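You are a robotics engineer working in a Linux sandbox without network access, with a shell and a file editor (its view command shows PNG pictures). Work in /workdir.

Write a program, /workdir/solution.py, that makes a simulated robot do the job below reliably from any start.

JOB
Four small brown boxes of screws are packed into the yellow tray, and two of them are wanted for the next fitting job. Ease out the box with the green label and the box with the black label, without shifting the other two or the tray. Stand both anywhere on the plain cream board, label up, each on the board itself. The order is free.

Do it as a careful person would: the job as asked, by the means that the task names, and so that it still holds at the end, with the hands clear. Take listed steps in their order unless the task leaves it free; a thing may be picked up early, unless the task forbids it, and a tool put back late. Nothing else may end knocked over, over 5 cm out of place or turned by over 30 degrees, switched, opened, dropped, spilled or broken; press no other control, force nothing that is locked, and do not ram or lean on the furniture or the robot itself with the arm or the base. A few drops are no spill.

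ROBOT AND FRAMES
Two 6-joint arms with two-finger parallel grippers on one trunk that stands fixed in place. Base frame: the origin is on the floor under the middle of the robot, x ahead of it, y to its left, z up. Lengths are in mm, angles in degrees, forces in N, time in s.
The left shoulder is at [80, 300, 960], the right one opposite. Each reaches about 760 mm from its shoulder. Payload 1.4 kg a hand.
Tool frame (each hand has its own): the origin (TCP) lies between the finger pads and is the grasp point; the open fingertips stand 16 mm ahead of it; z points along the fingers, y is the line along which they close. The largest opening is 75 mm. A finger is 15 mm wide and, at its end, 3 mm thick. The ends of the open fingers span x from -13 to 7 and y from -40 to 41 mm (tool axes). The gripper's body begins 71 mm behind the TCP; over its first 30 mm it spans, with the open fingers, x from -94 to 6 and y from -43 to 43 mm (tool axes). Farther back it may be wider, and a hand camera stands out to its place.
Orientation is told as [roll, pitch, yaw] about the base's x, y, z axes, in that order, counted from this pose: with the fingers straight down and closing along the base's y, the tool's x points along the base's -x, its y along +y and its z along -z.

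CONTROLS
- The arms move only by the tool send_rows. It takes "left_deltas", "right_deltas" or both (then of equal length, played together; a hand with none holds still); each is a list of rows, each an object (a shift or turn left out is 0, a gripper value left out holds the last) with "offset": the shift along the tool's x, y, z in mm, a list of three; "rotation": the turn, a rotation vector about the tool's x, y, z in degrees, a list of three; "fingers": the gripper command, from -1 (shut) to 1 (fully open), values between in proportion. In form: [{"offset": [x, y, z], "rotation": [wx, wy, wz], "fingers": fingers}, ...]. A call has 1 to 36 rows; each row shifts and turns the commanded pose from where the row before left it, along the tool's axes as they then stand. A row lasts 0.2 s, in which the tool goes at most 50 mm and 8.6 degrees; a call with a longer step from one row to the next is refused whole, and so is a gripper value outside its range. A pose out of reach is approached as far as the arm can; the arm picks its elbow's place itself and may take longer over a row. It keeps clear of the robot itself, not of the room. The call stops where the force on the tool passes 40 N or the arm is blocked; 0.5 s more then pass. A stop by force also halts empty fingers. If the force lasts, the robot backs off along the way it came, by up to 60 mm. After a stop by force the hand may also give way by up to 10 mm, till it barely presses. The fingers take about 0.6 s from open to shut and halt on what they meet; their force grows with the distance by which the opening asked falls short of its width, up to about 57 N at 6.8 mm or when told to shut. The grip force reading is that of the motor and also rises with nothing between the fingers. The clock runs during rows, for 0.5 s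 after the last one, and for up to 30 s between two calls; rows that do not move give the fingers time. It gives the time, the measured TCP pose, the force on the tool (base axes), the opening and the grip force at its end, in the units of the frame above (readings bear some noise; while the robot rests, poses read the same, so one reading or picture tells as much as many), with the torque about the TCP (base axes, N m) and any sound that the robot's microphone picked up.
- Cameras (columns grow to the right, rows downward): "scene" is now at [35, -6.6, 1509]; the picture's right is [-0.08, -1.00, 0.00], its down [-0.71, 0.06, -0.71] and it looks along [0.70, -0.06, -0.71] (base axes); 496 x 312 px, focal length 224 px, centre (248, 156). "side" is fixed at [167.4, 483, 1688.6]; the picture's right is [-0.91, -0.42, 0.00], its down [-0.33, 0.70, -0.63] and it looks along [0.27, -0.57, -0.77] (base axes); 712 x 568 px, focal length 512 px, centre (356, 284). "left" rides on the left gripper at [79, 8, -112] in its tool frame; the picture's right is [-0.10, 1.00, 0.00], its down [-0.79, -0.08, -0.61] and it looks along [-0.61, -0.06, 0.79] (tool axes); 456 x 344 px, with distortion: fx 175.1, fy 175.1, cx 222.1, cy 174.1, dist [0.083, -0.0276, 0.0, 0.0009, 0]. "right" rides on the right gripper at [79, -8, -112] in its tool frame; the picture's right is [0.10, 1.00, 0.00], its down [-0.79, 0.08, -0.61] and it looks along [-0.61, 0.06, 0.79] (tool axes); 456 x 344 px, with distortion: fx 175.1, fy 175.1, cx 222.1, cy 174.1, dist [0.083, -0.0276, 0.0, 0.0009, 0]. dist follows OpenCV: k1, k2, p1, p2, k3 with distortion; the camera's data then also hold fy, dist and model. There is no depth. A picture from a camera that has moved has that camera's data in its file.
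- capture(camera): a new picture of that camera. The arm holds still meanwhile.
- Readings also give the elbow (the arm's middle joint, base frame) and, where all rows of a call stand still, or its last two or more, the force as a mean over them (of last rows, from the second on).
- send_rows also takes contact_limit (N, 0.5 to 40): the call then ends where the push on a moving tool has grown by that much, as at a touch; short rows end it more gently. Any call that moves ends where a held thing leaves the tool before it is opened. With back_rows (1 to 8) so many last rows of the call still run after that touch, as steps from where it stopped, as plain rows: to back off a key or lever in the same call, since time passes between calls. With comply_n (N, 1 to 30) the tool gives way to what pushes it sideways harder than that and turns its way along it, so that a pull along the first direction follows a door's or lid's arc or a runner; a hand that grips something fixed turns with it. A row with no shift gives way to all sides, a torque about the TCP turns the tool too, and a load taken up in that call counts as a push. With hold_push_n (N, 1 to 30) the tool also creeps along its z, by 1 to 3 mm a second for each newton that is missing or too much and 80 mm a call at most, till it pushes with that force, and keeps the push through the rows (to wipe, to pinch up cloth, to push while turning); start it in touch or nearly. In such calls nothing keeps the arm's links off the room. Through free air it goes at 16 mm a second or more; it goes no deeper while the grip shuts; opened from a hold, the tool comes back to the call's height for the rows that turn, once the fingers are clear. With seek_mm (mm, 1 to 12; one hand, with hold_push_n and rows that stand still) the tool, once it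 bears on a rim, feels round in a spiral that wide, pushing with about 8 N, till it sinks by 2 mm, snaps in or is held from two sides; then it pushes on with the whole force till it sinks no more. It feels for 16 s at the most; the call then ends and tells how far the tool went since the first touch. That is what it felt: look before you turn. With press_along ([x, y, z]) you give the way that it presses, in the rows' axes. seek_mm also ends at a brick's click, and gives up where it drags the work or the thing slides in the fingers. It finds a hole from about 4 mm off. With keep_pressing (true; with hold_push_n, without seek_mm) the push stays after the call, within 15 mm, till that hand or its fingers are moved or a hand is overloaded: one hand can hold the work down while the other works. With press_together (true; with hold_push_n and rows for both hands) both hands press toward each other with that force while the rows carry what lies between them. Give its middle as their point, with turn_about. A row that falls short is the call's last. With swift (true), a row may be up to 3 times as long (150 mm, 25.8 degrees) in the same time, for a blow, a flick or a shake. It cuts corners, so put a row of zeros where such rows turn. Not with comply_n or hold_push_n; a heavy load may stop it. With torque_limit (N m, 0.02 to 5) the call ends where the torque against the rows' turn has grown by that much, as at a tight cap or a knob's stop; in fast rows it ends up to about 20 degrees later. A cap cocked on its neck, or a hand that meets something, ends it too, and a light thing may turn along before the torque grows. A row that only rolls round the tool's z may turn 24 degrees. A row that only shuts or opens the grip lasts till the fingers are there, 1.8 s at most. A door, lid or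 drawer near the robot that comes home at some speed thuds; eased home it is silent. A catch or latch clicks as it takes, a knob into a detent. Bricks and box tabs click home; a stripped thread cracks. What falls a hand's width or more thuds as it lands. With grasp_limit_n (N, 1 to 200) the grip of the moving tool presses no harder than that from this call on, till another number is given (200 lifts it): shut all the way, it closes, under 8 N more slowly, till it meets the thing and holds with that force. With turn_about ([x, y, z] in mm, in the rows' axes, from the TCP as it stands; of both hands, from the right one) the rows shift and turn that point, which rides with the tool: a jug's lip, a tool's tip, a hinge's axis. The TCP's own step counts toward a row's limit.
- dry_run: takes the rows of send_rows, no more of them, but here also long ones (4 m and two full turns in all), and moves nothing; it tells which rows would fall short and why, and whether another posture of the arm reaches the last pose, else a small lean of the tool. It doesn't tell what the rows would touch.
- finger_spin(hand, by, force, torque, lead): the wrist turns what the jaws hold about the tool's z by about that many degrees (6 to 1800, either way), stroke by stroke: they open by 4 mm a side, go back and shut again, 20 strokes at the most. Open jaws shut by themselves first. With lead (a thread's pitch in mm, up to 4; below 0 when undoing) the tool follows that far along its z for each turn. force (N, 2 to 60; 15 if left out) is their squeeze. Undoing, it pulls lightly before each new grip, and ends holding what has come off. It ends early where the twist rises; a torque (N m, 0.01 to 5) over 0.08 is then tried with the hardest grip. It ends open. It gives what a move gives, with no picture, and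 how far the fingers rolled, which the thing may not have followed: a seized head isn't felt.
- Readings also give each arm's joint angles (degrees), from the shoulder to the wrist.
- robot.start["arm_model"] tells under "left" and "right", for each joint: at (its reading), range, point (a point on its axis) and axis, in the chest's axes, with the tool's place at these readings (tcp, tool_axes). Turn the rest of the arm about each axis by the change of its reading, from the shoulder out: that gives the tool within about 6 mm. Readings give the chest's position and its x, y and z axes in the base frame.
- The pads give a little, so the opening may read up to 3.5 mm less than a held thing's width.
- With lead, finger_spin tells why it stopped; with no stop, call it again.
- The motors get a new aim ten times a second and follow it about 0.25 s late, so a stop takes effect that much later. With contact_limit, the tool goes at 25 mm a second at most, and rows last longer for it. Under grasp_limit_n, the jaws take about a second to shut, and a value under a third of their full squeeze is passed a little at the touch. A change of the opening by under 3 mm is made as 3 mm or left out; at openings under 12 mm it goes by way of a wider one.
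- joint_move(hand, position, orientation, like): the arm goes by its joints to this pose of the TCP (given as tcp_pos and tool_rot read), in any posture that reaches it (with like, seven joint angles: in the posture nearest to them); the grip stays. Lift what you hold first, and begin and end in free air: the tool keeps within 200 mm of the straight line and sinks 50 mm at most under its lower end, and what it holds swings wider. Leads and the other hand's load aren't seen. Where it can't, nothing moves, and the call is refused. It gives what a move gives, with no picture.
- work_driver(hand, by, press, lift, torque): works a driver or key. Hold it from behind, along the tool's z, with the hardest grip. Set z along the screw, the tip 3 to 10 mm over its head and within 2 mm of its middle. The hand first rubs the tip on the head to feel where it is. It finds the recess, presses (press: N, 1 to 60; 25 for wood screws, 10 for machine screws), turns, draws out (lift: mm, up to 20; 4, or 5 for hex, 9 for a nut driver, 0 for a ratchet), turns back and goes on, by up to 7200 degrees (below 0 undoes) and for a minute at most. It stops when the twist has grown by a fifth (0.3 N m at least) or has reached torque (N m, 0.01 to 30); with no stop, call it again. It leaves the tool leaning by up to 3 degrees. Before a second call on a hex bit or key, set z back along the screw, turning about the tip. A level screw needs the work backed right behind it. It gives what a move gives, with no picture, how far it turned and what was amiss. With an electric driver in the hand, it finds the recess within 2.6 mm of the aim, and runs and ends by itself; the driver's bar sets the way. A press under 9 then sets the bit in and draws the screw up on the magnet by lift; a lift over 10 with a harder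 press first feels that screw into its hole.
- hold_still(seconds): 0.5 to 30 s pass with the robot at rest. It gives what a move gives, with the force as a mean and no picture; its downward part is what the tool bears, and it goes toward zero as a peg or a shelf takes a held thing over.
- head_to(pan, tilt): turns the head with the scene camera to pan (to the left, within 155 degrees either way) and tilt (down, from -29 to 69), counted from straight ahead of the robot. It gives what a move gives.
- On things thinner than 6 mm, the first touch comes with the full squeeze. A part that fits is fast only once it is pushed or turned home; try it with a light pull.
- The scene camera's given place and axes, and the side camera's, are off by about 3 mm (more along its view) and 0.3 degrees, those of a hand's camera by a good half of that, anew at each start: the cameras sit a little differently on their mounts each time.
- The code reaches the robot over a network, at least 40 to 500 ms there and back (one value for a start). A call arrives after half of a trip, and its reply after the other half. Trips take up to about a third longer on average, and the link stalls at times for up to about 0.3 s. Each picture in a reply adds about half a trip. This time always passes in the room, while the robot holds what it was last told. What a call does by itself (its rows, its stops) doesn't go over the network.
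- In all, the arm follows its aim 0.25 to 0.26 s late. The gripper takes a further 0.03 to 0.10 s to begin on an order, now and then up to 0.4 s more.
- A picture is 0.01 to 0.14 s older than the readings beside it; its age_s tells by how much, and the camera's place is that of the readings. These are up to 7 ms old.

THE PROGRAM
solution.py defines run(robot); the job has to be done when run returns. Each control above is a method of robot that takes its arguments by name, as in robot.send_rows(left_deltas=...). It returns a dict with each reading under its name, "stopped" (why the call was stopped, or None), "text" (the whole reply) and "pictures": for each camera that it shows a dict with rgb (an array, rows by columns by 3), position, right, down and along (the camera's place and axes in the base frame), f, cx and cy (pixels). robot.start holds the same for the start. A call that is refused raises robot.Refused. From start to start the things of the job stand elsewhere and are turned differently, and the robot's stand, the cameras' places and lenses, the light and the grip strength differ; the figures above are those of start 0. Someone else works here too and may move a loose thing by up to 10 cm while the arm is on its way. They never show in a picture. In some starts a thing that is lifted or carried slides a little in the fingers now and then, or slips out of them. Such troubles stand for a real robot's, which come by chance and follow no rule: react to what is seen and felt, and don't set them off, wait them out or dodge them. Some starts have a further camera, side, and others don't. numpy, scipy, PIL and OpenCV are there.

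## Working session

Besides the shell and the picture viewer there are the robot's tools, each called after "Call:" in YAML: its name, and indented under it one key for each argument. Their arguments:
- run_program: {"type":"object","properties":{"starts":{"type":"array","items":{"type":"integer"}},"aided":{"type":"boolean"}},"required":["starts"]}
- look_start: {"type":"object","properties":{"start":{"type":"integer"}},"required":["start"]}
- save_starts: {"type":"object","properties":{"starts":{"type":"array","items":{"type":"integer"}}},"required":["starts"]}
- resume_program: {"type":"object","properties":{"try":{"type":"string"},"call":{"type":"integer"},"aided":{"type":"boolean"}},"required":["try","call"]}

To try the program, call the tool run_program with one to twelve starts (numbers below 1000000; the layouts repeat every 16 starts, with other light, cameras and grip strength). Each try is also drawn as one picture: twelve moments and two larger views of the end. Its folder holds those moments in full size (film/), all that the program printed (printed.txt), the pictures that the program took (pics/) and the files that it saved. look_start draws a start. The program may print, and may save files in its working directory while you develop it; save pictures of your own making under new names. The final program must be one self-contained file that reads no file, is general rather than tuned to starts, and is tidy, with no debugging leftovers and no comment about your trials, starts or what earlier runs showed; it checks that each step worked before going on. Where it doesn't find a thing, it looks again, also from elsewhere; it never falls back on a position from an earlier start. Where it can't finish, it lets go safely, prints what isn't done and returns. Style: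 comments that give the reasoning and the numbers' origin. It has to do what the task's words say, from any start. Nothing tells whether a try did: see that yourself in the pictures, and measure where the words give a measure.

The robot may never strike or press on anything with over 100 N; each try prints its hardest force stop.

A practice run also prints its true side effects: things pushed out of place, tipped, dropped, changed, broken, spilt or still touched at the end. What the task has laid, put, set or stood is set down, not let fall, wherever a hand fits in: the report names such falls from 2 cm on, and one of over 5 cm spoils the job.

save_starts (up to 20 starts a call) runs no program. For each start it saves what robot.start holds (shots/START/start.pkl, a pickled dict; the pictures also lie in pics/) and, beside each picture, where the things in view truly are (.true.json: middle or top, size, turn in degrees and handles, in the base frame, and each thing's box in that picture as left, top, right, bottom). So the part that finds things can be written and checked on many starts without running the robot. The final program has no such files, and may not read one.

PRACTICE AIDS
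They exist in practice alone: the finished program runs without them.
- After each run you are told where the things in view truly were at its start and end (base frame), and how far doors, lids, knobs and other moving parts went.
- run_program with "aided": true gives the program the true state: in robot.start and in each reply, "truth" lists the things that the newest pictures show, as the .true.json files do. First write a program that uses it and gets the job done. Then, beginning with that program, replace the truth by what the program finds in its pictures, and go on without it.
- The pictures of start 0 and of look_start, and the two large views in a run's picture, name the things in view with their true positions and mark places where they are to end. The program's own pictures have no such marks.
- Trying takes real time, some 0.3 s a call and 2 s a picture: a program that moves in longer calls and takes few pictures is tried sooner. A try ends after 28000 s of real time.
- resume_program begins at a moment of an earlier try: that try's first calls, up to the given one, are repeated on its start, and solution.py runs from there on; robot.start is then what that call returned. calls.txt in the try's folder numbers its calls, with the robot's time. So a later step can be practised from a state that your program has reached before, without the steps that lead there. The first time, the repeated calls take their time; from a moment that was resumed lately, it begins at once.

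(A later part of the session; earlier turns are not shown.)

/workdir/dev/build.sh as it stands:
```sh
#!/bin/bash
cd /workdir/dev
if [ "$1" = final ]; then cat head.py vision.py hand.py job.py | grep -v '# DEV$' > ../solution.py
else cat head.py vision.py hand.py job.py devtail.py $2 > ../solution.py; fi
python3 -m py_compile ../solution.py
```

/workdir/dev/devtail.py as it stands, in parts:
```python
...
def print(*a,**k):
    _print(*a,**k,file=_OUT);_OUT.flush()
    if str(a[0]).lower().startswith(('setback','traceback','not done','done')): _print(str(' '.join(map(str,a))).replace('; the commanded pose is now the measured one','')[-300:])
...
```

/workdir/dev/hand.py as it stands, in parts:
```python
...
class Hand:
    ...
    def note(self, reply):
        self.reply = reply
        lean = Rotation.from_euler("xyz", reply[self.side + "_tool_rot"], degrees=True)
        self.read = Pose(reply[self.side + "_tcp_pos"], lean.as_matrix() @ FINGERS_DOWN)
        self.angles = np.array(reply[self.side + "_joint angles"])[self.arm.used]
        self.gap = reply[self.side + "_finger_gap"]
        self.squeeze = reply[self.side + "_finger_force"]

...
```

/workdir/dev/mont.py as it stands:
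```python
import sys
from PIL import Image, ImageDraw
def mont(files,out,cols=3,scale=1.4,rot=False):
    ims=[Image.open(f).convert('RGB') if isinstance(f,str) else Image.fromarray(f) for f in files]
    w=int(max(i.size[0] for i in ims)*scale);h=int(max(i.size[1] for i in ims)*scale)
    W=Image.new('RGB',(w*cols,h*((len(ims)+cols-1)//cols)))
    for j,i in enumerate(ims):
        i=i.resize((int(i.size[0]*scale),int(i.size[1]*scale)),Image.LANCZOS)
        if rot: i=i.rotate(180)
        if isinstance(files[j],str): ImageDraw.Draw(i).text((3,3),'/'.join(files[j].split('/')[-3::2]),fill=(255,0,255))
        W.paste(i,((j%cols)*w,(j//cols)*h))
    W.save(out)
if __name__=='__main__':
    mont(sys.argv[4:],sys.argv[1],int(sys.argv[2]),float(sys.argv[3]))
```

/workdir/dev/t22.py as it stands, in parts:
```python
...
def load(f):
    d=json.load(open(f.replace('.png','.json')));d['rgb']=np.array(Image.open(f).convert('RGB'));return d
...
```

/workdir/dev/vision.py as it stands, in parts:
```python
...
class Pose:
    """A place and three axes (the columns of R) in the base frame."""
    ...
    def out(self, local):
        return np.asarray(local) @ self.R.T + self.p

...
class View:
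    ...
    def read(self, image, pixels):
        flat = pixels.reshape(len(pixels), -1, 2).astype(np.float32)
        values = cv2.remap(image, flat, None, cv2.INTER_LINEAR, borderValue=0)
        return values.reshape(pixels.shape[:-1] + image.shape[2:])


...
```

```bash
cd /workdir/dev; cat devtail.py x_drop.py t29.py; cat show.py | head -40; ls ../runs | tail -5
```

```text
# ----- development only -----
import pickle, traceback
np.set_printoptions(precision=1, suppress=True, linewidth=200)
_NAMES={'box of three and a half by sixteen screws':'green','box of five by seventy screws':'black','box of four by forty screws':'purple','box of four by thirty screws':'blue','cream panel offcut':'board','parts tray':'tray'}
_LOG=[];_N=[0]
_OUT=open('dev.txt','w');_print=print
def print(*a,**k):
    _print(*a,**k,file=_OUT);_OUT.flush()
    if str(a[0]).lower().startswith(('setback','traceback','not done','done')): _print(str(' '.join(map(str,a))).replace('; the commanded pose is now the measured one','')[-300:])
_TR={}
def dev_show(tag, view, camera, things, tally, hand=None):
    _N[0]+=1
    e=''
    if hand is not None and tag!='held':
        pose=camera@hand.mount.inverse()
        e=f"err {pose.p-hand.read.p} {rotvec(pose.R@hand.read.R.T)} step {difference(pose,hand.pose)}"
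    print(f" #{_N[0]} {tag} {e}",' '.join(f"{t.name}:{q[0]/max(q[1],1e-9):.2f}/{q[1]:.0f}" + (f"{t.pose.p.round()}{t.pose.yaw:.0f}" if tag=='survey' else '') for t,q in zip(things,tally) if q[1]>0))
    _LOG.append(('show',_N[0],tag,view.rgb.astype('uint8'),view.free.astype('f2'),view.focal,view.centre,view.dist,camera.p,camera.R,[(t.name,t.pose.p,t.pose.R,t.lid) for t in things],
        dict(prior=(view.camera.p,view.camera.R),mount=(view.mount.p,view.mount.R),truth=dict(_TR),read=hand and (hand.read.p,hand.read.R))))
def dev_fits(fits):
    shown=[]
    for t,b,_ in fits:
        k=[x for x in shown if x[0].lid==b.lid and np.abs(np.r_[x[0].pose.p-b.pose.p,rotvec(x[0].pose.R.T@b.pose.R)]).max()<7]
        if k: k[0][1]+=1
        else: shown.append([b,1,t])
    for b,n,t in shown[:2]: print(f'  fallen {worth(t):.1f} {t} x{n} lid {b.lid}',b.pose.p,Rotation.from_matrix(b.pose.R).as_euler('xyz',degrees=True))
class _Spy:
    def __init__(s,r):
        s._r=r;s.start=r.start;s.Refused=r.Refused;s.T={};s.n=0;_LOG.append(('call','start',{},r.start));s.truth(r.start)
    def truth(s,r):
        for t in r.get('truth',[]):
            n=_NAMES.get(t['name'])
            if n:
                v=(t['centre'],round(wrap(t['yaw']+0.5)-0.5),t.get('tilt'))
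                if s.T.get(n)!=v: print('   TRUTH',n,*v)
                s.T[n]=v;_TR[n]=t
    def __getattr__(s,name):
        f=getattr(s._r,name)
        def g(**kw):
            r=f(**kw);s.n+=1;_LOG.append(('call',name,kw,r))
            if name=='send_rows':
                side='right' if 'right_deltas' in kw else 'left'
                snd=[l for l in r['text'].split('\n') if 'sound' in l or 'heard' in l]
                print(f"[{s.n}] t={r['clock']} {side[0]} {len(kw[side+'_deltas'])} rows",r[side+'_tcp_pos'],r[side+'_tool_rot'],'F',r[side+'_contact_force'],'gap',r[side+'_finger_gap'],r[side+'_finger_force'],'STOP '+str(r['stopped']) if r['stopped'] else '',*snd)
            s.truth(r)
            return r
        return g
_run=run
def run(robot):
    try: _run(_Spy(robot))
    except Exception: print(traceback.format_exc())
    pickle.dump(_LOG,open('log.pkl','wb'))
_DROP={208.1:('green',62),216.9:('green',80),185.2:('green',110),242.3:('green',140),215.1:('green',158),252.4:('green',172),257.3:('green',186),213.1:('green',202),231.2:('green',220),211.2:('black',72),228.9:('black',150),236.6:('black',185),
 255.5:('green',150),223.6:('green',178),218.0:('black',100),207.9:('black',200),215.2:('green',195),188.8:('black',165),211.3:('green',70),248.4:('green',125)}
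_Job=Job
class Job(_Job):
    def __init__(s,r):
        super().__init__(r)
        s.drop=_DROP.get(r.start['pictures']['scene']['f']); print('Setback: DROP',s.drop)
    def carry(s,goal):
        if not s.drop or s.held.name!=s.drop[0]: return super().carry(goal)
        hand=s.hand;send=hand.send;aim0=hand.aim;at=s.drop[1];s.drop=None
        y0=s.things['tray'].pose.into(s.carried().pose.p)[1]
        def cut(rows,**k):
            hand.send=send
            aim=aim0;d=[];aims=[]
            for r in rows:
                aim=aim.nudged(np.r_[r['offset'],r['rotation']]);aims.append(aim);d.append(y0+(aim.p-aim0.p)@s.things['tray'].pose.R[:,1])
            i=int(np.argmin(np.abs(np.array(d[:-2])-at)))
            rows=rows[:i+3];rows[i+1]['fingers']=0.9;hand.aim=aims[i+2]
            send(rows)
            hand.set_opening(0)
            raise Setback(f'dropped at {d[i]:.0f}')
        hand.send=cut
        super().carry(goal)
import sys
from fell import *
import vision as V
HS=[6,6,6,1.7,1.7,1.7]
def rep(fits):
    shown=[]
    for t,b,_ in fits:
        k=[x for x in shown if x[0].lid==b.lid and np.abs(np.r_[x[0].pose.p-b.pose.p,rotvec(x[0].pose.R.T@b.pose.R)]).max()<7]
        if k: k[0][1]+=1
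        else: shown.append([b,1,t])
    for b,n,t in shown[:2]: print(f'    {1.5*t[0]-.5*t[1]:.1f} {t} x{n} lid {b.lid}',b.pose.p-tr['centre'],Rotation.from_matrix(b.pose.R).as_euler('xyz',degrees=True),flush=True)
V.dev_fits=rep
for s in sys.argv[1:]:
  for c in cases(f'018_start{s}'):
    if not c['views']: continue
    v,th=c['views'][0];tr=v.x['truth'][c['name']]
    good=v.carrier;read=Pose(*v.x['read'])
    pose,_,_=fit(v,read,th,[HS]+[FIXED]*len(th),[22,16,12,8,6,4,3],16)
    pose,th,t=fit(v,pose,th,[HS]+[loose_by(2,1.4)]*len(th),[5,4,3,2,2])
    v.camera=pose@v.mount
    near=c['pose']
    print(s,c['name'],'truth',tr['centre'],round(wrap(tr['yaw']+180)),tr['tilt'],'reg',pose.p-good.p,round(share(t.sum(0)),2))
    t0=time.time();r=V.find_fallen(v,c['name'],near,{t.name:t for t in th},None);print('    ',bool(r),f'{time.time()-t0:.0f}s')
import sys
from vt import *
from mont import mont
def shows(run):
    for e in pickle.load(open(f'/workdir/runs/{run}/log.pkl','rb')):
        if e[0]=='show':
            _,n,tag,rgb,free,focal,centre,dist,p,R,th=e[:11];x=e[11] if len(e)>11 else {}
            v=View.__new__(View);v.rgb=rgb.astype('f');v.free=free.astype('f');v.focal=focal;v.centre=centre;v.dist=dist;v.camera=Pose(p,R);v.root=np.sqrt(v.rgb);v.mount=Pose(*x.get('mount',(np.zeros(3),np.eye(3))));v.x=x
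            yield n,tag,v,[Thing(nm,BOARD if nm=='board' else TRAY if nm=='tray' else BOX,Pose(pp,RR),*l) for nm,pp,RR,*l in th]
if __name__=='__main__':
    ims=[]
    for a in sys.argv[1:]:
        run,ns=a.split(':');ns=[int(x) for x in ns.split(',')]
        for n,tag,v,th in shows(run):
            if n in ns:
                rgb=v.rgb.copy();im=draw(v,v.camera,th,1.3)
                raw=cv2.resize(rgb,None,fx=1.3,fy=1.3).astype('uint8');m=cv2.resize(v.free,None,fx=1.3,fy=1.3)<.5;im[m]=raw[m]
                if tag!='survey': im=im[::-1,::-1].copy()
                cv2.putText(im,f'{run} #{n} {tag}',(3,14),0,.5,(255,0,255));ims.append(im)
    mont(ims,'/workdir/pics/m0.png',min(3,len(ims)),1)
018_start1007
018_start1008
018_start1009
018_start1010
018_start1011
```

```bash
cd /workdir/dev; sed -i '/^        self.note(self.reply)$/d' hand.py; grep -n "self.note" hand.py; python3 - <<'E'
import re
s=open('hand.py').read()
old='''        self.aim, self.adrift = self.read, False
        self.note(self.robot.joint_move(hand=self.side, position=position, orientation=orientation, like=like))
'''
print(old in s)
E
sed -n '/def anchor/,/def leads/p' hand.py
```

```text
102:        self.note(robot.start)
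139:            self.note(reply)
155:        self.note(self.robot.joint_move(hand=self.side, position=position, orientation=orientation, like=like))
True
    def anchor(self):
        """In free air, command the present pose outright: rows only ever add to the command."""
        position, orientation, like = (self.reply[f"{self.side}_{key}"]
                                       for key in ("tcp_pos", "tool_rot", "joint angles"))
        self.aim, self.adrift = self.read, False
        self.note(self.robot.joint_move(hand=self.side, position=position, orientation=orientation, like=like))
        print("  anchor", difference(self.read, self.aim), self.reply["text"][:200])  # DEV

    def leads(self):
```

```bash
cd /workdir/dev; ./build.sh dev x_drop.py && echo ok
```

```text
ok
```

Call:
run_program:
  starts: [1001,1003,1005,1009]
  aided: true

```text
start 1001: the program ran to its end; ended at 355 s after 149 calls; force stops 0; side effects: none; picture: runs/019_start1001/film.png
truly, at the start (base frame, mm): box of three and a half by sixteen screws middle [480.0, -223.0, 930.0], turned 180.0 degrees; cream panel offcut middle [410.0, 104.0, 909.0], turned -173.0 degrees; box of five by seventy screws middle [480.0, -297.0, 930.0], turned 180.0 degrees; box of four by thirty screws middle [480.0, -371.0, 930.0], turned 180.0 degrees; dowelled frame middle [420.0, -721.0, 915.0], turned -90.0 degrees; parts tray middle [480.0, -260.0, 917.0], turned 90.0 degrees; abrasives drawer middle [539.0, 386.0, 782.0], slid to 0.0 (shut 0.0, open 336.0); open-ended spanner middle [535.0, -671.0, 902.0], turned -86.0 degrees; hinge borer middle [610.0, 500.0, 1089.0], turned -90.0 degrees; hinge borer bit middle [648.0, 500.0, 1015.0], turned to 0.0 degrees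 (shut 0.0, open 360.0); hinge borer switch middle [697.0, 355.0, 968.0], turned to -8.0 degrees (shut -8.0, open 8.0); box of four by forty screws middle [480.0, -149.0, 930.0], turned -180.0 degrees; frame stile middle [420.0, -834.0, 915.0], slid to 0.0 (shut 0.0, open 12.0); hinge borer head middle [675.0, 500.0, 1117.0], slid to -0.0 (shut 0.0, open 69.0)
truly, at the end (base frame, mm): box of three and a half by sixteen screws middle [398.0, 12.0, 945.0], turned -134.0 degrees; cream panel offcut middle [410.0, 104.0, 909.0], turned -173.0 degrees; box of five by seventy screws middle [480.0, -297.0, 930.0], turned 180.0 degrees; box of four by thirty screws middle [480.0, -371.0, 930.0], turned 180.0 degrees; dowelled frame middle [420.0, -721.0, 915.0], turned -90.0 degrees; parts tray middle [480.0, -260.0, 917.0], turned 90.0 degrees; open-ended spanner middle [535.0, -671.0, 902.0], turned -86.0 degrees; borer clamp arm middle [580.0, 677.0, 1014.0], turned to 84.4 degrees (shut -2.0, open 87.0); hinge borer middle [610.0, 500.0, 1089.0], turned -90.0 degrees; hinge borer bit middle [648.0, 500.0, 1015.0], turned to 0.0 degrees (shut 0.0, open 360.0); box of four by forty screws middle [480.0, -149.0, 930.0], turned 180.0 degrees; abrasives drawer middle [539.0, 386.0, 782.0], slid to 0.0 (shut 0.0, open 336.0); borer toggle clamp middle [580.0, 716.0, 1008.0], turned to 85.0 degrees (shut 0.0, open 85.0); frame stile middle [420.0, -834.0, 915.0], slid to 0.0 (shut 0.0, open 12.0); hinge borer head middle [675.0, 500.0, 1117.0], slid to -0.0 (shut 0.0, open 69.0); worktop joint middle [660.0, -627.0, 919.0], turned -90.0 degrees
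truly, parts that move: abrasives drawer slides from 0 (shut) to 336 (open) mm: 0 at the start, 0 to 0 on the way, 0 at the end; hinge borer bit turns from 0 (shut) to 360 (open) degrees: 0 at the start, 0 to 0 on the way, 0 at the end; hinge borer switch turns from -8 (shut) to 8 (open) degrees: -8 at the start, -8 to -8 on the way, -8 at the end; frame stile slides from 0 (shut) to 12 (open) mm: 0 at the start, 0 to 0 on the way, 0 at the end; hinge borer head slides from 0 (shut) to 69 (open) mm: -0 at the start, -0 to -0 on the way, -0 at the end; borer clamp arm turns from -2 (shut) to 87 (open) degrees: 84.4 at the start, 84.4 to 84.4 on the way, 84.4 at the end; borer toggle clamp turns from 0 (shut) to 85 (open) degrees: 85 at the start, 85 to 85 on the way, 85 at the end; edging drawer slides from 0 (shut) to 336 (open) mm: 0 at the start, 0 to 0 on the way, 0 at the end
Setback: DROP ('green', 80)
Setback: stopped in row 8 (right hand): the held thing left the tool
Setback: dropped at 88
Setback: a pose is out of the arm's reach
Setback: a pose is out of the arm's reach
Setback: a pose is out of the arm's reach
Setback: a pose is out of the arm's reach
Setback: a pose is out of the arm's reach
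Setback: a pose is out of the arm's reach
Setback: a pose is out of the arm's reach
Setback: a pose is out of the arm's reach
Setback: a pose is out of the arm's reach
Setback: a pose is out of the arm's reach
Setback: a pose is out of the arm's reach
Setback: a pose is out of the arm's reach
Setback: a pose is out of the arm's reach
Setback: a pose is out of the arm's reach
Setback: a pose is out of the arm's reach
Not done: the box with the green label was not seen standing on the board.
Not done: the box with the black label was not seen standing on the board.

start 1003: the program ran to its end; ended at 150 s after 86 calls; force stops 0; side effects: none; picture: runs/019_start1003/film.png
truly, at the start (base frame, mm): box of three and a half by sixteen screws middle [530.0, -223.0, 930.0], turned 180.0 degrees; cream panel offcut middle [541.0, 100.0, 909.0], turned -179.0 degrees; box of five by seventy screws middle [530.0, -297.0, 930.0], turned 180.0 degrees; parts tray middle [530.0, -260.0, 917.0], turned 90.0 degrees; box of four by thirty screws middle [530.0, -371.0, 930.0], turned 180.0 degrees; box of four by forty screws middle [530.0, -149.0, 930.0], turned -180.0 degrees; abrasives drawer middle [589.0, 386.0, 782.0], slid to 0.0 (shut 0.0, open 336.0); edging drawer middle [589.0, -147.0, 782.0], slid to 0.0 (shut 0.0, open 336.0); hinge borer middle [660.0, 500.0, 1089.0], turned -90.0 degrees; dowelled frame middle [470.0, -721.0, 915.0], turned -90.0 degrees; disc sander switch middle [657.0, -30.0, 917.0], turned to -8.0 degrees (shut -8.0, open 8.0)
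truly, at the end (base frame, mm): box of three and a half by sixteen screws middle [522.0, 69.0, 945.0], turned -156.0 degrees; cream panel offcut middle [541.0, 100.0, 909.0], turned -179.0 degrees; box of five by seventy screws middle [559.0, -17.0, 945.0], turned -166.0 degrees; box of four by thirty screws middle [530.0, -371.0, 930.0], turned 180.0 degrees; dowelled frame middle [470.0, -721.0, 915.0], turned -90.0 degrees; parts tray middle [530.0, -260.0, 917.0], turned 90.0 degrees; open-ended spanner middle [585.0, -671.0, 902.0], turned -86.0 degrees; abrasives drawer middle [589.0, 386.0, 782.0], slid to 0.0 (shut 0.0, open 336.0); borer clamp arm middle [630.0, 677.0, 1014.0], turned to 84.4 degrees (shut -2.0, open 87.0); box of four by forty screws middle [530.0, -149.0, 930.0], turned -180.0 degrees; frame stile middle [470.0, -834.0, 915.0], slid to 0.0 (shut 0.0, open 12.0); hinge borer middle [660.0, 500.0, 1089.0], turned -90.0 degrees
truly, parts that move: abrasives drawer slides from 0 (shut) to 336 (open) mm: 0 at the start, 0 to 0 on the way, 0 at the end; edging drawer slides from 0 (shut) to 336 (open) mm: 0 at the start, 0 to 0 on the way, 0 at the end; disc sander switch turns from -8 (shut) to 8 (open) degrees: -8 at the start, -8 to -8 on the way, -8 at the end; borer clamp arm turns from -2 (shut) to 87 (open) degrees: 84.4 at the start, 84.4 to 84.4 on the way, 84.4 at the end; frame stile slides from 0 (shut) to 12 (open) mm: 0 at the start, 0 to 0 on the way, 0 at the end; edging iron dial turns from 0 (shut) to 120 (open) degrees: 0 at the start, 0 to 0 on the way, 0 at the end; disc sander disc turns from 0 (shut) to 360 (open) degrees: -0 at the start, -0 to -0 on the way, -0 at the end; worktop bolt nut turns from 0 (shut) to 1080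 (open) degrees: -0 at the start, -0 to -0 on the way, -0 at the end
Setback: DROP ('green', 140)
Setback: dropped at 139
Done: both boxes stand on the board.

start 1005: the program ran to its end; ended at 334 s after 134 calls; force stops 0; side effects: none; picture: runs/019_start1005/film.png
truly, at the start (base frame, mm): box of three and a half by sixteen screws middle [530.0, -223.0, 930.0], turned 180.0 degrees; cream panel offcut middle [507.0, 117.0, 909.0], turned -1.0 degrees; box of five by seventy screws middle [530.0, -297.0, 930.0], turned 180.0 degrees; parts tray middle [530.0, -260.0, 917.0], turned 90.0 degrees; box of four by thirty screws middle [530.0, -371.0, 930.0], turned 180.0 degrees; box of four by forty screws middle [530.0, -149.0, 930.0], turned -180.0 degrees; abrasives drawer middle [589.0, 386.0, 782.0], slid to 0.0 (shut 0.0, open 336.0); edging drawer middle [589.0, -147.0, 782.0], slid to 0.0 (shut 0.0, open 336.0); hinge borer middle [660.0, 500.0, 1089.0], turned -90.0 degrees; dowelled frame middle [470.0, -721.0, 915.0], turned -90.0 degrees; disc sander switch middle [657.0, -30.0, 917.0], turned to -8.0 degrees (shut -8.0, open 8.0)
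truly, at the end (base frame, mm): box of three and a half by sixteen screws middle [508.0, -1.0, 945.0], turned -151.0 degrees; cream panel offcut middle [507.0, 117.0, 909.0], turned -1.0 degrees; box of five by seventy screws middle [530.0, -297.0, 930.0], turned 180.0 degrees; box of four by thirty screws middle [530.0, -371.0, 930.0], turned 180.0 degrees; dowelled frame middle [470.0, -721.0, 915.0], turned -90.0 degrees; parts tray middle [530.0, -260.0, 917.0], turned 90.0 degrees; open-ended spanner middle [585.0, -671.0, 902.0], turned -86.0 degrees; abrasives drawer middle [589.0, 386.0, 782.0], slid to 0.0 (shut 0.0, open 336.0); box of four by forty screws middle [530.0, -152.0, 930.0], turned -178.0 degrees; borer clamp arm middle [630.0, 677.0, 1014.0], turned to 84.4 degrees (shut -2.0, open 87.0); frame stile middle [470.0, -834.0, 915.0], slid to 0.0 (shut 0.0, open 12.0); hinge borer middle [660.0, 500.0, 1089.0], turned -90.0 degrees
truly, parts that move: abrasives drawer slides from 0 (shut) to 336 (open) mm: 0 at the start, 0 to 0 on the way, 0 at the end; edging drawer slides from 0 (shut) to 336 (open) mm: 0 at the start, 0 to 0 on the way, 0 at the end; disc sander switch turns from -8 (shut) to 8 (open) degrees: -8 at the start, -8 to -8 on the way, -8 at the end; borer clamp arm turns from -2 (shut) to 87 (open) degrees: 84.4 at the start, 84.4 to 84.4 on the way, 84.4 at the end; hinge borer bit turns from 0 (shut) to 360 (open) degrees: 0 at the start, 0 to 0 on the way, 0 at the end; frame stile slides from 0 (shut) to 12 (open) mm: 0 at the start, 0 to 0 on the way, 0 at the end; edging iron dial turns from 0 (shut) to 120 (open) degrees: 0 at the start, 0 to 0 on the way, 0 at the end; disc sander disc turns from 0 (shut) to 360 (open)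 degrees: -0 at the start, -0 to -0 on the way, -0 at the end
Setback: DROP ('green', 172)
Setback: dropped at 163
Setback: a pose is out of the arm's reach
Setback: a pose is out of the arm's reach
Setback: a pose is out of the arm's reach
Setback: a pose is out of the arm's reach
Setback: a pose is out of the arm's reach
Setback: a pose is out of the arm's reach
Setback: a pose is out of the arm's reach
Setback: a pose is out of the arm's reach
Setback: a pose is out of the arm's reach
Setback: a pose is out of the arm's reach
Setback: a pose is out of the arm's reach
Setback: a pose is out of the arm's reach
Setback: a pose is out of the arm's reach
Setback: a pose is out of the arm's reach
Setback: a pose is out of the arm's reach
Setback: a pose is out of the arm's reach
Not done: the box with the green label was not seen standing on the board.
Not done: the box with the black label was not seen standing on the board.

start 1009: the program ran to its end; ended at 202 s after 111 calls; force stops 0; side effects: none; picture: runs/019_start1009/film.png
truly, at the start (base frame, mm): box of three and a half by sixteen screws middle [480.0, -223.0, 930.0], turned 180.0 degrees; cream panel offcut middle [425.0, 113.0, 909.0], turned 177.0 degrees; box of five by seventy screws middle [480.0, -297.0, 930.0], turned 180.0 degrees; box of four by thirty screws middle [480.0, -371.0, 930.0], turned 180.0 degrees; dowelled frame middle [420.0, -721.0, 915.0], turned -90.0 degrees; parts tray middle [480.0, -260.0, 917.0], turned 90.0 degrees; abrasives drawer middle [539.0, 386.0, 782.0], slid to 0.0 (shut 0.0, open 336.0); hinge borer middle [610.0, 500.0, 1089.0], turned -90.0 degrees; open-ended spanner middle [535.0, -671.0, 902.0], turned -86.0 degrees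; hinge borer bit middle [648.0, 500.0, 1015.0], turned to 0.0 degrees (shut 0.0, open 360.0); hinge borer switch middle [697.0, 355.0, 968.0], turned to -8.0 degrees (shut -8.0, open 8.0); box of four by forty screws middle [480.0, -149.0, 930.0], turned -180.0 degrees; hinge borer head middle [675.0, 500.0, 1117.0], slid to -0.0 (shut 0.0, open 69.0); frame stile middle [420.0, -834.0, 915.0], slid to 0.0 (shut 0.0, open 12.0)
truly, at the end (base frame, mm): box of three and a half by sixteen screws middle [412.0, 112.0, 945.0], turned -146.0 degrees; cream panel offcut middle [425.0, 113.0, 909.0], turned 177.0 degrees; box of five by seventy screws middle [419.0, 227.0, 945.0], turned 169.0 degrees; box of four by thirty screws middle [480.0, -371.0, 930.0], turned -180.0 degrees; dowelled frame middle [420.0, -721.0, 915.0], turned -90.0 degrees; parts tray middle [480.0, -260.0, 917.0], turned 90.0 degrees; open-ended spanner middle [535.0, -671.0, 902.0], turned -86.0 degrees; borer clamp arm middle [580.0, 677.0, 1014.0], turned to 84.4 degrees (shut -2.0, open 87.0); abrasives drawer middle [539.0, 386.0, 782.0], slid to 0.0 (shut 0.0, open 336.0); hinge borer middle [610.0, 500.0, 1089.0], turned -90.0 degrees; hinge borer bit middle [648.0, 500.0, 1015.0], turned to 0.0 degrees (shut 0.0, open 360.0); box of four by forty screws middle [480.0, -148.0, 930.0], turned 179.0 degrees; borer toggle clamp middle [580.0, 716.0, 1008.0], turned to 85.0 degrees (shut 0.0, open 85.0); frame stile middle [420.0, -834.0, 915.0], slid to 0.0 (shut 0.0, open 12.0); hinge borer head middle [675.0, 500.0, 1117.0], slid to -0.0 (shut 0.0, open 69.0); worktop joint middle [660.0, -627.0, 919.0], turned -90.0 degrees
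truly, parts that move: abrasives drawer slides from 0 (shut) to 336 (open) mm: 0 at the start, 0 to 0 on the way, 0 at the end; hinge borer bit turns from 0 (shut) to 360 (open) degrees: 0 at the start, 0 to 0 on the way, 0 at the end; hinge borer switch turns from -8 (shut) to 8 (open) degrees: -8 at the start, -8 to -8 on the way, -8 at the end; hinge borer head slides from 0 (shut) to 69 (open) mm: -0 at the start, -0 to -0 on the way, -0 at the end; frame stile slides from 0 (shut) to 12 (open) mm: 0 at the start, 0 to 0 on the way, 0 at the end; borer clamp arm turns from -2 (shut) to 87 (open) degrees: 84.4 at the start, 84.4 to 84.4 on the way, 84.4 at the end; borer toggle clamp turns from 0 (shut) to 85 (open) degrees: 85 at the start, 85 to 85 on the way, 85 at the end; edging drawer slides from 0 (shut) to 336 (open) mm: 0 at the start, 0 to 0 on the way, 0 at the end
Setback: DROP ('black', 72)
Setback: dropped at 63
Done: both boxes stand on the board.
```

```bash
cd /workdir/runs; for s in 1001 1005; do echo == $s; grep -n -A70 "dropped at" 019_start$s/dev.txt | cut -c1-230 | head -110; done
```

```text
== 1001
86:Setback: dropped at 88
87-[43] t=91.6 r 8 rows [380.7, -153.4, 1122.9] [3.0, -42.7, 10.7] F [1.8, 0.8, -2.4] gap 0.0 14.6 
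88-[44] t=94.6 r 12 rows [249.0, -468.2, 1040.4] [0.1, -14.7, -35.3] F [-1.3, 2.7, -2.9] gap 0.0 15.0 
89-  slab tray 0.96 0.92 [ 480.7 -261.   917.5] [ 488. -264.  918.]
90-  slab board 0.93 1.0 [411.8 104.5 909. ] [414.6 103.2 918. ]
91- #18 survey  tray:0.92/36[ 481. -261.  918.]-0 board:1.00/31[412. 104. 909.]7 blue:1.00/16[ 482. -372.  930.]-1 purple:0.98/26[ 482. -149.  930.]1 black:1.00/19[ 482. -297.  930.]-1 green:0.98/23[ 476. -221.  930.]0
92-[47] t=103.8 r 12 rows [411.8, -147.6, 1055.0] [-0.1, -27.3, 14.8] F [-6.5, -4.2, -5.4] gap 0.0 15.1 
93- #19 far err [ 3.  -3.8 -0.2] [-1.5  0.6  2.8] step [ 3.  -3.8 -0.2 -1.5  0.6  2.8] tray:0.58/31 board:0.90/41 blue:0.92/8 purple:0.94/31 black:0.89/45
94-  fallen 30.8 [34.3 41.5] x1 lid -1 [ 472.5 -218.5  933. ] [0.  0.  0.7]
95-  fallen 20.4 [28.1 43.3] x2 lid -1 [ 472.8 -235.   933. ] [ 0.   0.  -2.6]
96-  gaps [11.9 19.5]
97-  plan green (38, 30, 20, 30)
98-[49] t=120.1 r 7 rows [465.5, -216.2, 998.1] [2.1, -38.6, -2.9] F [3.8, 1.5, 1.7] gap 64.0 0.2 
99- #20 far err [ 2.9 -0.9 -1.7] [-1.7  2.   2.8] step [ 1.   3.6 -1.8  0.1  1.1  0.3] tray:0.85/21 blue:0.82/39 purple:0.94/39 black:0.85/51 green:0.78/44
100-  miss 36 [-0.8  2.3 -2.3] [-0.1  1.3  0.4] 64.0
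101-[51] t=122.6 r 3 rows [465.6, -219.9, 987.6] [2.2, -39.8, -3.6] F [3.2, 0.8, 1.1] gap 64.0 0.0 
102- #21 look err [ 2.8 -0.7 -1.9] [-1.9  2.   2.6] step [-0.1  0.2 -0.2 -0.1  0.  -0.2] tray:1.00/4 blue:0.90/40 purple:0.92/38 black:0.87/49 green:0.82/43
103-  miss 23 [-1.  -0.9  0.1] [-0.2  0.2 -0.3] 64.0
104-[53] t=124.0 r 3 rows [464.8, -219.2, 973.0] [2.3, -39.7, -3.3] F [-0.4, 0.6, 1.4] gap 64.0 0.1 
105- #22 look err [ 2.9 -1.2 -1.4] [-1.8  1.7  2.5] step [ 0.1 -0.6  0.5  0.  -0.3 -0.2] tray:0.00/6 blue:0.91/37 purple:0.94/34 black:0.95/45 green:0.83/39
106-  miss 8 [-1.5 -0.5  0.9] [-0.1  0.  -0.1] 64.0
107-[55] t=125.9 r 3 rows [465.3, -217.0, 958.4] [2.3, -39.5, -3.0] F [0.5, 0.2, 1.4] gap 57.0 0.0 
108- #23 look err [ 2.8 -3.  -1.7] [-1.9  0.5  2.2] step [-0.1 -1.7 -0.3 -0.1 -1.2 -0.2] tray:0.00/12 blue:0.92/29 purple:0.92/32 black:0.88/41 green:0.97/35
109-  miss None [-1.2 -0.6 -0.9] [-0.1 -1.   0. ] 58.0
110-[57] t=127.3 r 2 rows [465.4, -216.8, 958.3] [2.3, -39.5, -3.0] F [-1.7, -1.1, 0.8] gap 54.0 21.0 
111- #24 look err [ 2.5 -2.8 -1.5] [-1.9  0.5  2.2] step [-0.2  0.1  0.2  0.   0.   0. ] tray:0.00/12 blue:0.87/29 purple:0.88/33 black:0.86/41 green:0.99/34
112-  held [10.7  0.  22.2] [   0.1 -141.     0.1]
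113-[59] t=129.2 r 5 rows [464.8, -217.1, 962.8] [2.3, -39.2, -3.0] F [4.9, 1.0, -1.5] gap 54.0 20.6 
114-   TRUTH green [469.0, -219.0, 937.0] -179 90
115-  lift miss [-0.1 -0.3  4.3 -0.   0.2 -0.1] load 2.5 2.8
116-[60] t=130.4 r 3 rows [469.8, -214.3, 969.1] [3.2, -41.2, -3.3] F [3.8, 0.0, -2.1] gap 54.0 21.5 
117-   TRUTH green [475.0, -217.0, 942.0] -179 91
118-  lift miss [ 5.   2.6 10.7  0.5 -1.8  0.2] load 4.0 2.5
119-[61] t=132.6 r 8 rows [465.6, -218.6, 1039.7] [2.2, -39.8, -3.1] F [-4.0, -0.8, -6.6] gap 54.0 21.5 
120-   TRUTH green [470.0, -219.0, 1014.0] -179 90
121-  lift miss [ 0.7 -1.8 81.3 -0.2 -0.4 -0.2] load 1.8
122- #25 held  green:0.87/34
123-  held [10.5  0.2 23.2] [   0.1 -141.     0.1]
124- #26 look err [ 3.4 -0.5 -2.5] [-1.9  1.8  2.5] step [ 0.8  2.4 -1.  -0.   1.4  0.3] tray:0.61/23 blue:0.87/41 purple:0.97/39 black:0.85/41
125-  spot [412.2   2.  948. ] 41 reserve 124
126-[63] t=136.3 r 13 rows [401.8, -4.3, 998.9] [2.8, -40.2, 36.2] F [-1.8, -2.3, -3.1] gap 54.0 20.8 
127-   TRUTH green [409.0, -5.0, 973.0] -140 90
128-[64] t=140.3 r 17 rows [388.6, 14.0, 984.7] [-61.7, -24.1, 74.7] F [0.6, 1.1, 0.3] gap 54.0 21.2 
129-   TRUTH green [411.0, 0.0, 969.0] -137 34
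130- #27 held  green:0.90/34
131-  held [12.1 -0.1 25.3] [   0.1 -141.     0.1]
132- #28 far err [ 4.5 -2.7  2.2] [-3.8  1.8  1.4] step [ 0.4 -3.2  3.1 -0.3  0.8  1.4] board:1.00/24
133-  box miss [-0.  -2.4 12.9 -0.3  1.6  1.8] aside 3.8 tol 12 weigh 3.8
134-[66] t=142.2 r 3 rows [388.3, 17.0, 972.5] [-63.1, -24.8, 73.6] F [0.4, 1.8, 2.2] gap 54.0 21.1 
135-   TRUTH green [411.0, 2.0, 958.0] -139 34
136- #29 held  green:0.93/34
137-  held [12.  -0.2 25.2] [   0.1 -141.     0.1]
138- #30 look err [ 3.6 -2.6  2.5] [-3.7  1.6  1.4] step [-0.7  0.3  0.2  0.1 -0.3  0.1] board:1.00/24
139-  box miss [-0.9 -0.2  1.8  0.3 -0.2  0.3] aside 1.1 tol 12 weigh 2.4
140-[68] t=143.9 r 5 rows [387.7, 17.6, 970.9] [-63.9, -24.5, 73.9] F [1.2, -0.2, 4.5] gap 54.0 21.2 
141-   TRUTH green [411.0, 2.0, 958.0] -139 33
142-  borne -2.4 [-0.2  0.4 -1.3 -0.6 -0.6 -0. ]
143-[69] t=145.2 r 3 rows [387.4, 17.8, 971.3] [-64.3, -24.4, 74.0] F [1.2, -0.5, 0.8] gap 54.0 21.2 
144-   TRUTH green [411.0, 3.0, 958.0] -139 32
145-[70] t=146.4 r 2 rows [387.6, 18.2, 966.5] [-63.6, -24.3, 73.8] F [0.0, -0.6, 0.3] gap 68.0 0.5 
146-   TRUTH green [407.0, 8.0, 955.0] -139 22
147-[71] t=148.6 r 8 rows [310.2, -14.0, 1021.7] [-63.3, -24.1, 73.8] F [1.1, 4.0, 0.4] gap 68.0 0.1 
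148-   TRUTH green [398.0, 12.0, 945.0] -134 0
149-[72] t=153.0 r 19 rows [250.3, -467.9, 1039.6] [0.3, -14.9, -35.4] F [-2.1, 3.5, -4.7] gap 0.0 0.0 
150-  slab tray 0.97 0.87 [ 483.2 -261.5  917.5] [ 488. -264.  918.]
151-  slab board 0.92 1.0 [411.7 104.5 909. ] [414.6 103.2 918. ]
152- #31 survey  tray:0.87/36[ 483. -261.  918.]1 board:1.00/31[412. 105. 909.]7 green:0.98/28[399.  13. 946.]47 blue:1.00/16[ 482. -372.  930.]-1 purple:0.98/26[ 482. -148.  930.]1 black:1.00/22[ 483. -297.  930.]-1
153-[75] t=162.7 l 19 rows [294.5, 133.3, 1045.9] [0.8, -22.0, 38.3] F [-1.4, 3.8, -3.4] gap 0.0 45.8 
154-Setback: a pose is out of the arm's reach
155-[76] t=165.5 l 11 rows [252.2, 471.7, 1040.6] [0.1, -15.5, 35.1] F [0.6, -2.1, -0.3] gap 0.0 46.3 
156-  anchor [ 0.  -0.1 -0.1  0.1  0.1  0. ] clock: 166.3
== 1005
51:Setback: dropped at 163
52-[23] t=43.9 r 8 rows [438.3, -87.0, 1121.2] [3.7, -51.1, 17.6] F [4.7, 1.7, 3.2] gap 0.6 0.1 
53-[24] t=47.3 r 14 rows [249.7, -470.0, 1039.2] [-0.1, -14.8, -35.1] F [-2.7, 4.2, -4.5] gap 0.6 0.1 
54-  slab tray 0.94 0.58 [ 532.9 -263.   917.5] [ 536. -264.  918.]
55-  slab board 0.85 0.95 [505.2 118.2 909. ] [504. 120. 918.]
56- #10 survey  tray:0.58/38[ 533. -263.  918.]0 board:0.95/32[505. 118. 909.]-0 purple:0.98/26[ 528. -148.  930.]0 blue:1.00/22[ 529. -369.  930.]-1 black:1.00/26[ 529. -295.  930.]0
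57-[27] t=57.2 r 15 rows [459.0, -75.1, 1054.2] [0.3, -27.2, 21.0] F [-7.6, -5.2, -5.9] gap 0.6 0.0 
58- #11 far err [ 3.4 -3.1 -3.9] [-2.6  1.6  1.7] step [ 3.4 -3.1 -3.9 -2.6  1.6  1.7] tray:0.55/19 board:0.84/50 purple:0.91/34 black:1.00/8
59-  fallen 19.6 [19.6 19.6] x14 lid 1 [508.4 -63.5 949.6] [28.2 -1.7  0.9]
60-  fallen 15.3 [18.  23.5] x2 lid 1 [489.7 -82.3 978.4] [33.9 -5.7 -0. ]
61-  gaps [30.  16.1]
62-  plan green (38, 30, 20, 30)
63-[29] t=75.9 r 12 rows [499.5, -91.8, 1009.6] [37.5, -34.9, -23.5] F [4.4, 1.8, 1.5] gap 64.7 0.1 
64- #12 far err [ 1.7 -2.2 -7.7] [-2.5  2.   1.7] step [-1.3 -0.3 -2.8 -0.3  0.5 -0.6] tray:0.79/9 board:1.00/12 purple:0.91/36 black:0.86/8 green:0.79/28
65-  miss 36 [-1.7 -0.7 -5.6] [-0.7  0.9 -0.7] 65.0
66-[31] t=78.7 r 2 rows [500.5, -86.8, 1003.3] [38.7, -35.3, -23.3] F [2.6, -0.1, 2.9] gap 64.7 0.2 
67- #13 look err [ 1.  -5.  -6.2] [-2.7  1.1  1.4] step [-0.8 -2.9  1.5 -0.2 -0.8 -0.2] tray:1.00/11 board:1.00/11 purple:0.79/36 black:0.69/6 green:0.82/29
68-  miss 23 [-0.8 -0.3  1.7] [-0.1 -0.7 -0.2] 65.0
69-[33] t=80.4 r 3 rows [501.8, -79.1, 987.5] [38.8, -34.7, -23.1] F [1.2, 0.1, 2.1] gap 64.7 0.1 
70- #14 look err [ 2.1 -5.1 -8.6] [-2.5  0.7  1.5] step [ 1.1 -0.2 -2.3  0.2 -0.4  0. ] tray:1.00/6 board:0.75/14 purple:0.94/27 black:0.78/5 green:0.65/27
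71-  miss 8 [ 1.2 -1.3 -2.5] [ 0.4 -0.4 -0.5] 65.0
72-[35] t=82.0 r 3 rows [500.7, -70.2, 973.0] [38.3, -34.5, -22.3] F [0.6, -1.1, 3.0] gap 58.2 0.2 
73- #15 look err [ 2.4 -6.2 -8.5] [-2.4  1.2  1.6] step [ 0.3 -1.1  0.1  0.1  0.5  0.1] tray:1.00/10 board:0.61/19 purple:1.00/21 black:1.00/3 green:0.77/25
74-  miss None [ 0.1 -0.8 -0.8] [0.2 0.5 0. ] 58.0
75-[37] t=83.5 r 2 rows [500.7, -69.8, 973.2] [38.5, -34.5, -22.5] F [-1.4, -2.0, 0.7] gap 54.3 25.9 
76- #16 look err [ 2.6 -6.  -8.4] [-2.4  1.2  1.6] step [ 0.2  0.2  0.1  0.   0.1 -0. ] tray:1.00/10 board:0.61/20 purple:1.00/21 black:1.00/3 green:0.68/25
77-  held [ 8.4 -0.5 17.2] [  -0.8 -142.4   -0.2]
78-[39] t=85.4 r 5 rows [501.0, -70.0, 975.9] [38.3, -34.5, -22.6] F [-0.3, -0.6, -5.4] gap 54.0 26.6 
79-   TRUTH green [512.0, -65.0, 947.0] -180 64
80-  lift miss [-0.  -0.1  3.3 -0.2  0.  -0.1] load 2.5 2.3
81-[40] t=86.7 r 3 rows [505.5, -68.9, 984.1] [40.1, -35.3, -23.3] F [1.1, 0.8, -4.2] gap 54.0 26.1 
82-   TRUTH green [515.0, -61.0, 955.0] -180 63
83-  lift miss [ 4.7  1.2 11.5  0.9 -1.3  0.2] load 4.0 3.1
84-[41] t=88.3 r 5 rows [503.2, -67.6, 1019.3] [39.6, -35.1, -22.9] F [-0.2, -1.2, -4.5] gap 54.0 26.1 
85-   TRUTH green [514.0, -62.0, 990.0] -180 63
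86-  lift miss [ 2.4  2.4 46.7  0.6 -0.9  0.3] load 2.0
87- #17 held  green:0.94/25
88-  held [ 8.   0.4 20.7] [  -0.8 -142.4   -0.2]
89- #18 look err [  1.5  -7.  -11.1] [-2.5  0.7  1.5] step [-1.3 -1.1 -2.6 -0.  -0.5 -0. ] tray:0.88/19 board:0.77/18 purple:0.93/54
90-  spot [492.6  21.8 948. ] 37 reserve 55
91-[43] t=93.1 r 18 rows [479.8, 27.3, 1000.3] [3.7, -38.6, 33.2] F [-7.0, -6.6, -5.3] gap 54.0 25.6 
92-   TRUTH green [489.0, 26.0, 971.0] -145 91
93-[44] t=97.2 r 17 rows [498.9, 3.2, 997.7] [63.4, -18.3, 1.7] F [0.1, 0.8, 1.2] gap 54.0 26.2 
94-   TRUTH green [498.0, 23.0, 977.0] -145 35
95- #19 held  green:0.98/25
96-  held [ 8.1  0.7 20. ] [  -0.8 -142.4   -0.2]
97- #20 far err [ 3.   5.6 -6. ] [-2.   0.1  0.8] step [ 1.8  6.4  7.1 -0.2  1.5 -1. ] board:1.00/34
98-  box miss [ 3.7  4.8 21.8 -0.7  1.1 -1.4] aside 7.2 tol 12 weigh 3.4
99-[46] t=99.1 r 4 rows [498.2, -1.2, 977.7] [64.9, -20.3, 2.8] F [-2.4, 1.4, -0.1] gap 54.0 26.1 
100-   TRUTH green [497.0, 19.0, 958.0] -143 35
101- #21 held  green:0.98/25
102-  held [ 8.1  0.6 20.1] [  -0.8 -142.4   -0.2]
103- #22 look err [ 3.2  5.1 -5.8] [-1.9  0.   0.7] step [ 0.1 -0.8  0.   0.2  0.  -0.1] board:1.00/37
104-  box miss [ 2.7  0.5  2.6  1.1 -0.7  0.2] aside 3.3 tol 12 weigh 1.2
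105-[48] t=101.1 r 5 rows [497.8, -0.7, 975.4] [65.3, -21.0, 3.2] F [-0.7, -1.3, 3.2] gap 54.0 25.7 
106-   TRUTH green [498.0, 19.0, 957.0] -143 35
107-  borne -2.1 [-0.3  0.  -1.7  0.3 -0.7  0.5]
108-[49] t=102.4 r 3 rows [497.7, -0.3, 975.7] [65.6, -21.2, 3.2] F [-0.7, -1.2, 1.3] gap 54.0 25.4 
109-[50] t=104.0 r 2 rows [498.1, -0.7, 976.1] [65.6, -21.3, 3.2] F [-0.3, 0.9, 0.5] gap 68.0 0.6 
110-   TRUTH green [501.0, 15.0, 956.0] -143 27
111-[51] t=106.3 r 8 rows [454.1, -70.5, 1029.4] [65.3, -20.9, 3.1] F [6.3, 1.3, 0.7] gap 68.0 0.0 
112-   TRUTH green [508.0, -1.0, 945.0] -151 0
113-   TRUTH purple [530.0, -152.0, 930.0] -178 0
114-[52] t=110.2 r 16 rows [251.7, -470.0, 1039.1] [0.0, -15.4, -35.2] F [-2.6, 3.1, -3.3] gap 0.0 42.7 
115-  slab tray 0.97 0.73 [ 532.9 -261.9  917.5] [ 536. -264.  918.]
116-  slab board 0.91 1.0 [505.2 118.  909. ] [504. 120. 918.]
117- #23 survey  tray:0.73/38[ 533. -262.  918.]0 board:1.00/30[505. 118. 909.]-0 green:0.94/26[506.  -0. 946.]28 purple:0.98/26[ 528. -151.  930.]2 blue:1.00/22[ 529. -369.  930.]-1 black:0.98/26[ 529. -296.  930.]-0
118-[55] t=120.0 l 19 rows [342.4, 101.2, 1046.8] [-0.5, -23.2, 36.6] F [-2.5, 3.1, -2.3] gap 0.0 42.2 
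119-Setback: a pose is out of the arm's reach
120-[56] t=123.2 l 13 rows [249.8, 467.8, 1043.9] [0.5, -15.2, 35.1] F [-1.9, -3.7, -3.9] gap 0.0 42.0 
121-  anchor [ 0.  -0.1  0.1  0.1  0.1 -0.1] clock: 124.1
```

```bash
cd /workdir/dev; cat > t30.py <<'E'
import sys,pickle
from vt import *
from scipy.spatial.transform import Rotation
FD=np.diag([-1.,1,-1])
L=pickle.load(open('/workdir/runs/019_start1005/log.pkl','rb'))
n=0
for e in L:
    if e[0]=='call':
        r=e[3]
        if 38<=n<=54:
            P=Pose(r['right_tcp_pos'],Rotation.from_euler('xyz',r['right_tool_rot'],degrees=True).as_matrix()@FD)
            pts=P.out([(79,-8,-112),(6,43,-71),(6,-43,-71),(-94,43,-71),(-94,-43,-71),(-94,43,-101),(-94,-43,-101)])
            pur=[(t['centre'],t['yaw']) for t in r.get('truth',[]) if 'four by forty' in t['name']]
            print(n,e[1],pur,pts.round().astype(int).tolist(), r['right_joint angles'])
        n+=1
E
python3 t30.py; python3 - <<'E'
import pickle
s=pickle.load(open('/workdir/shots/1005/start.pkl','rb'))
print(s['arm_model']['right']['range'])
E
```

```text
[[-148.0, 173.0], [-88.0, 118.0], [0.0, 0.0], [2.0, 175.0], [-88.0, 88.0], [2.0, 178.0], [-118.0, 118.0]]Traceback (most recent call last):
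  File "/workdir/dev/t30.py", line 11, in <module>
    P=Pose(r['right_tcp_pos'],Rotation.from_euler('xyz',r['right_tool_rot'],degrees=True).as_matrix()@FD)
           ~^^^^^^^^^^^^^^^^^
KeyError: 'right_tcp_pos'
```

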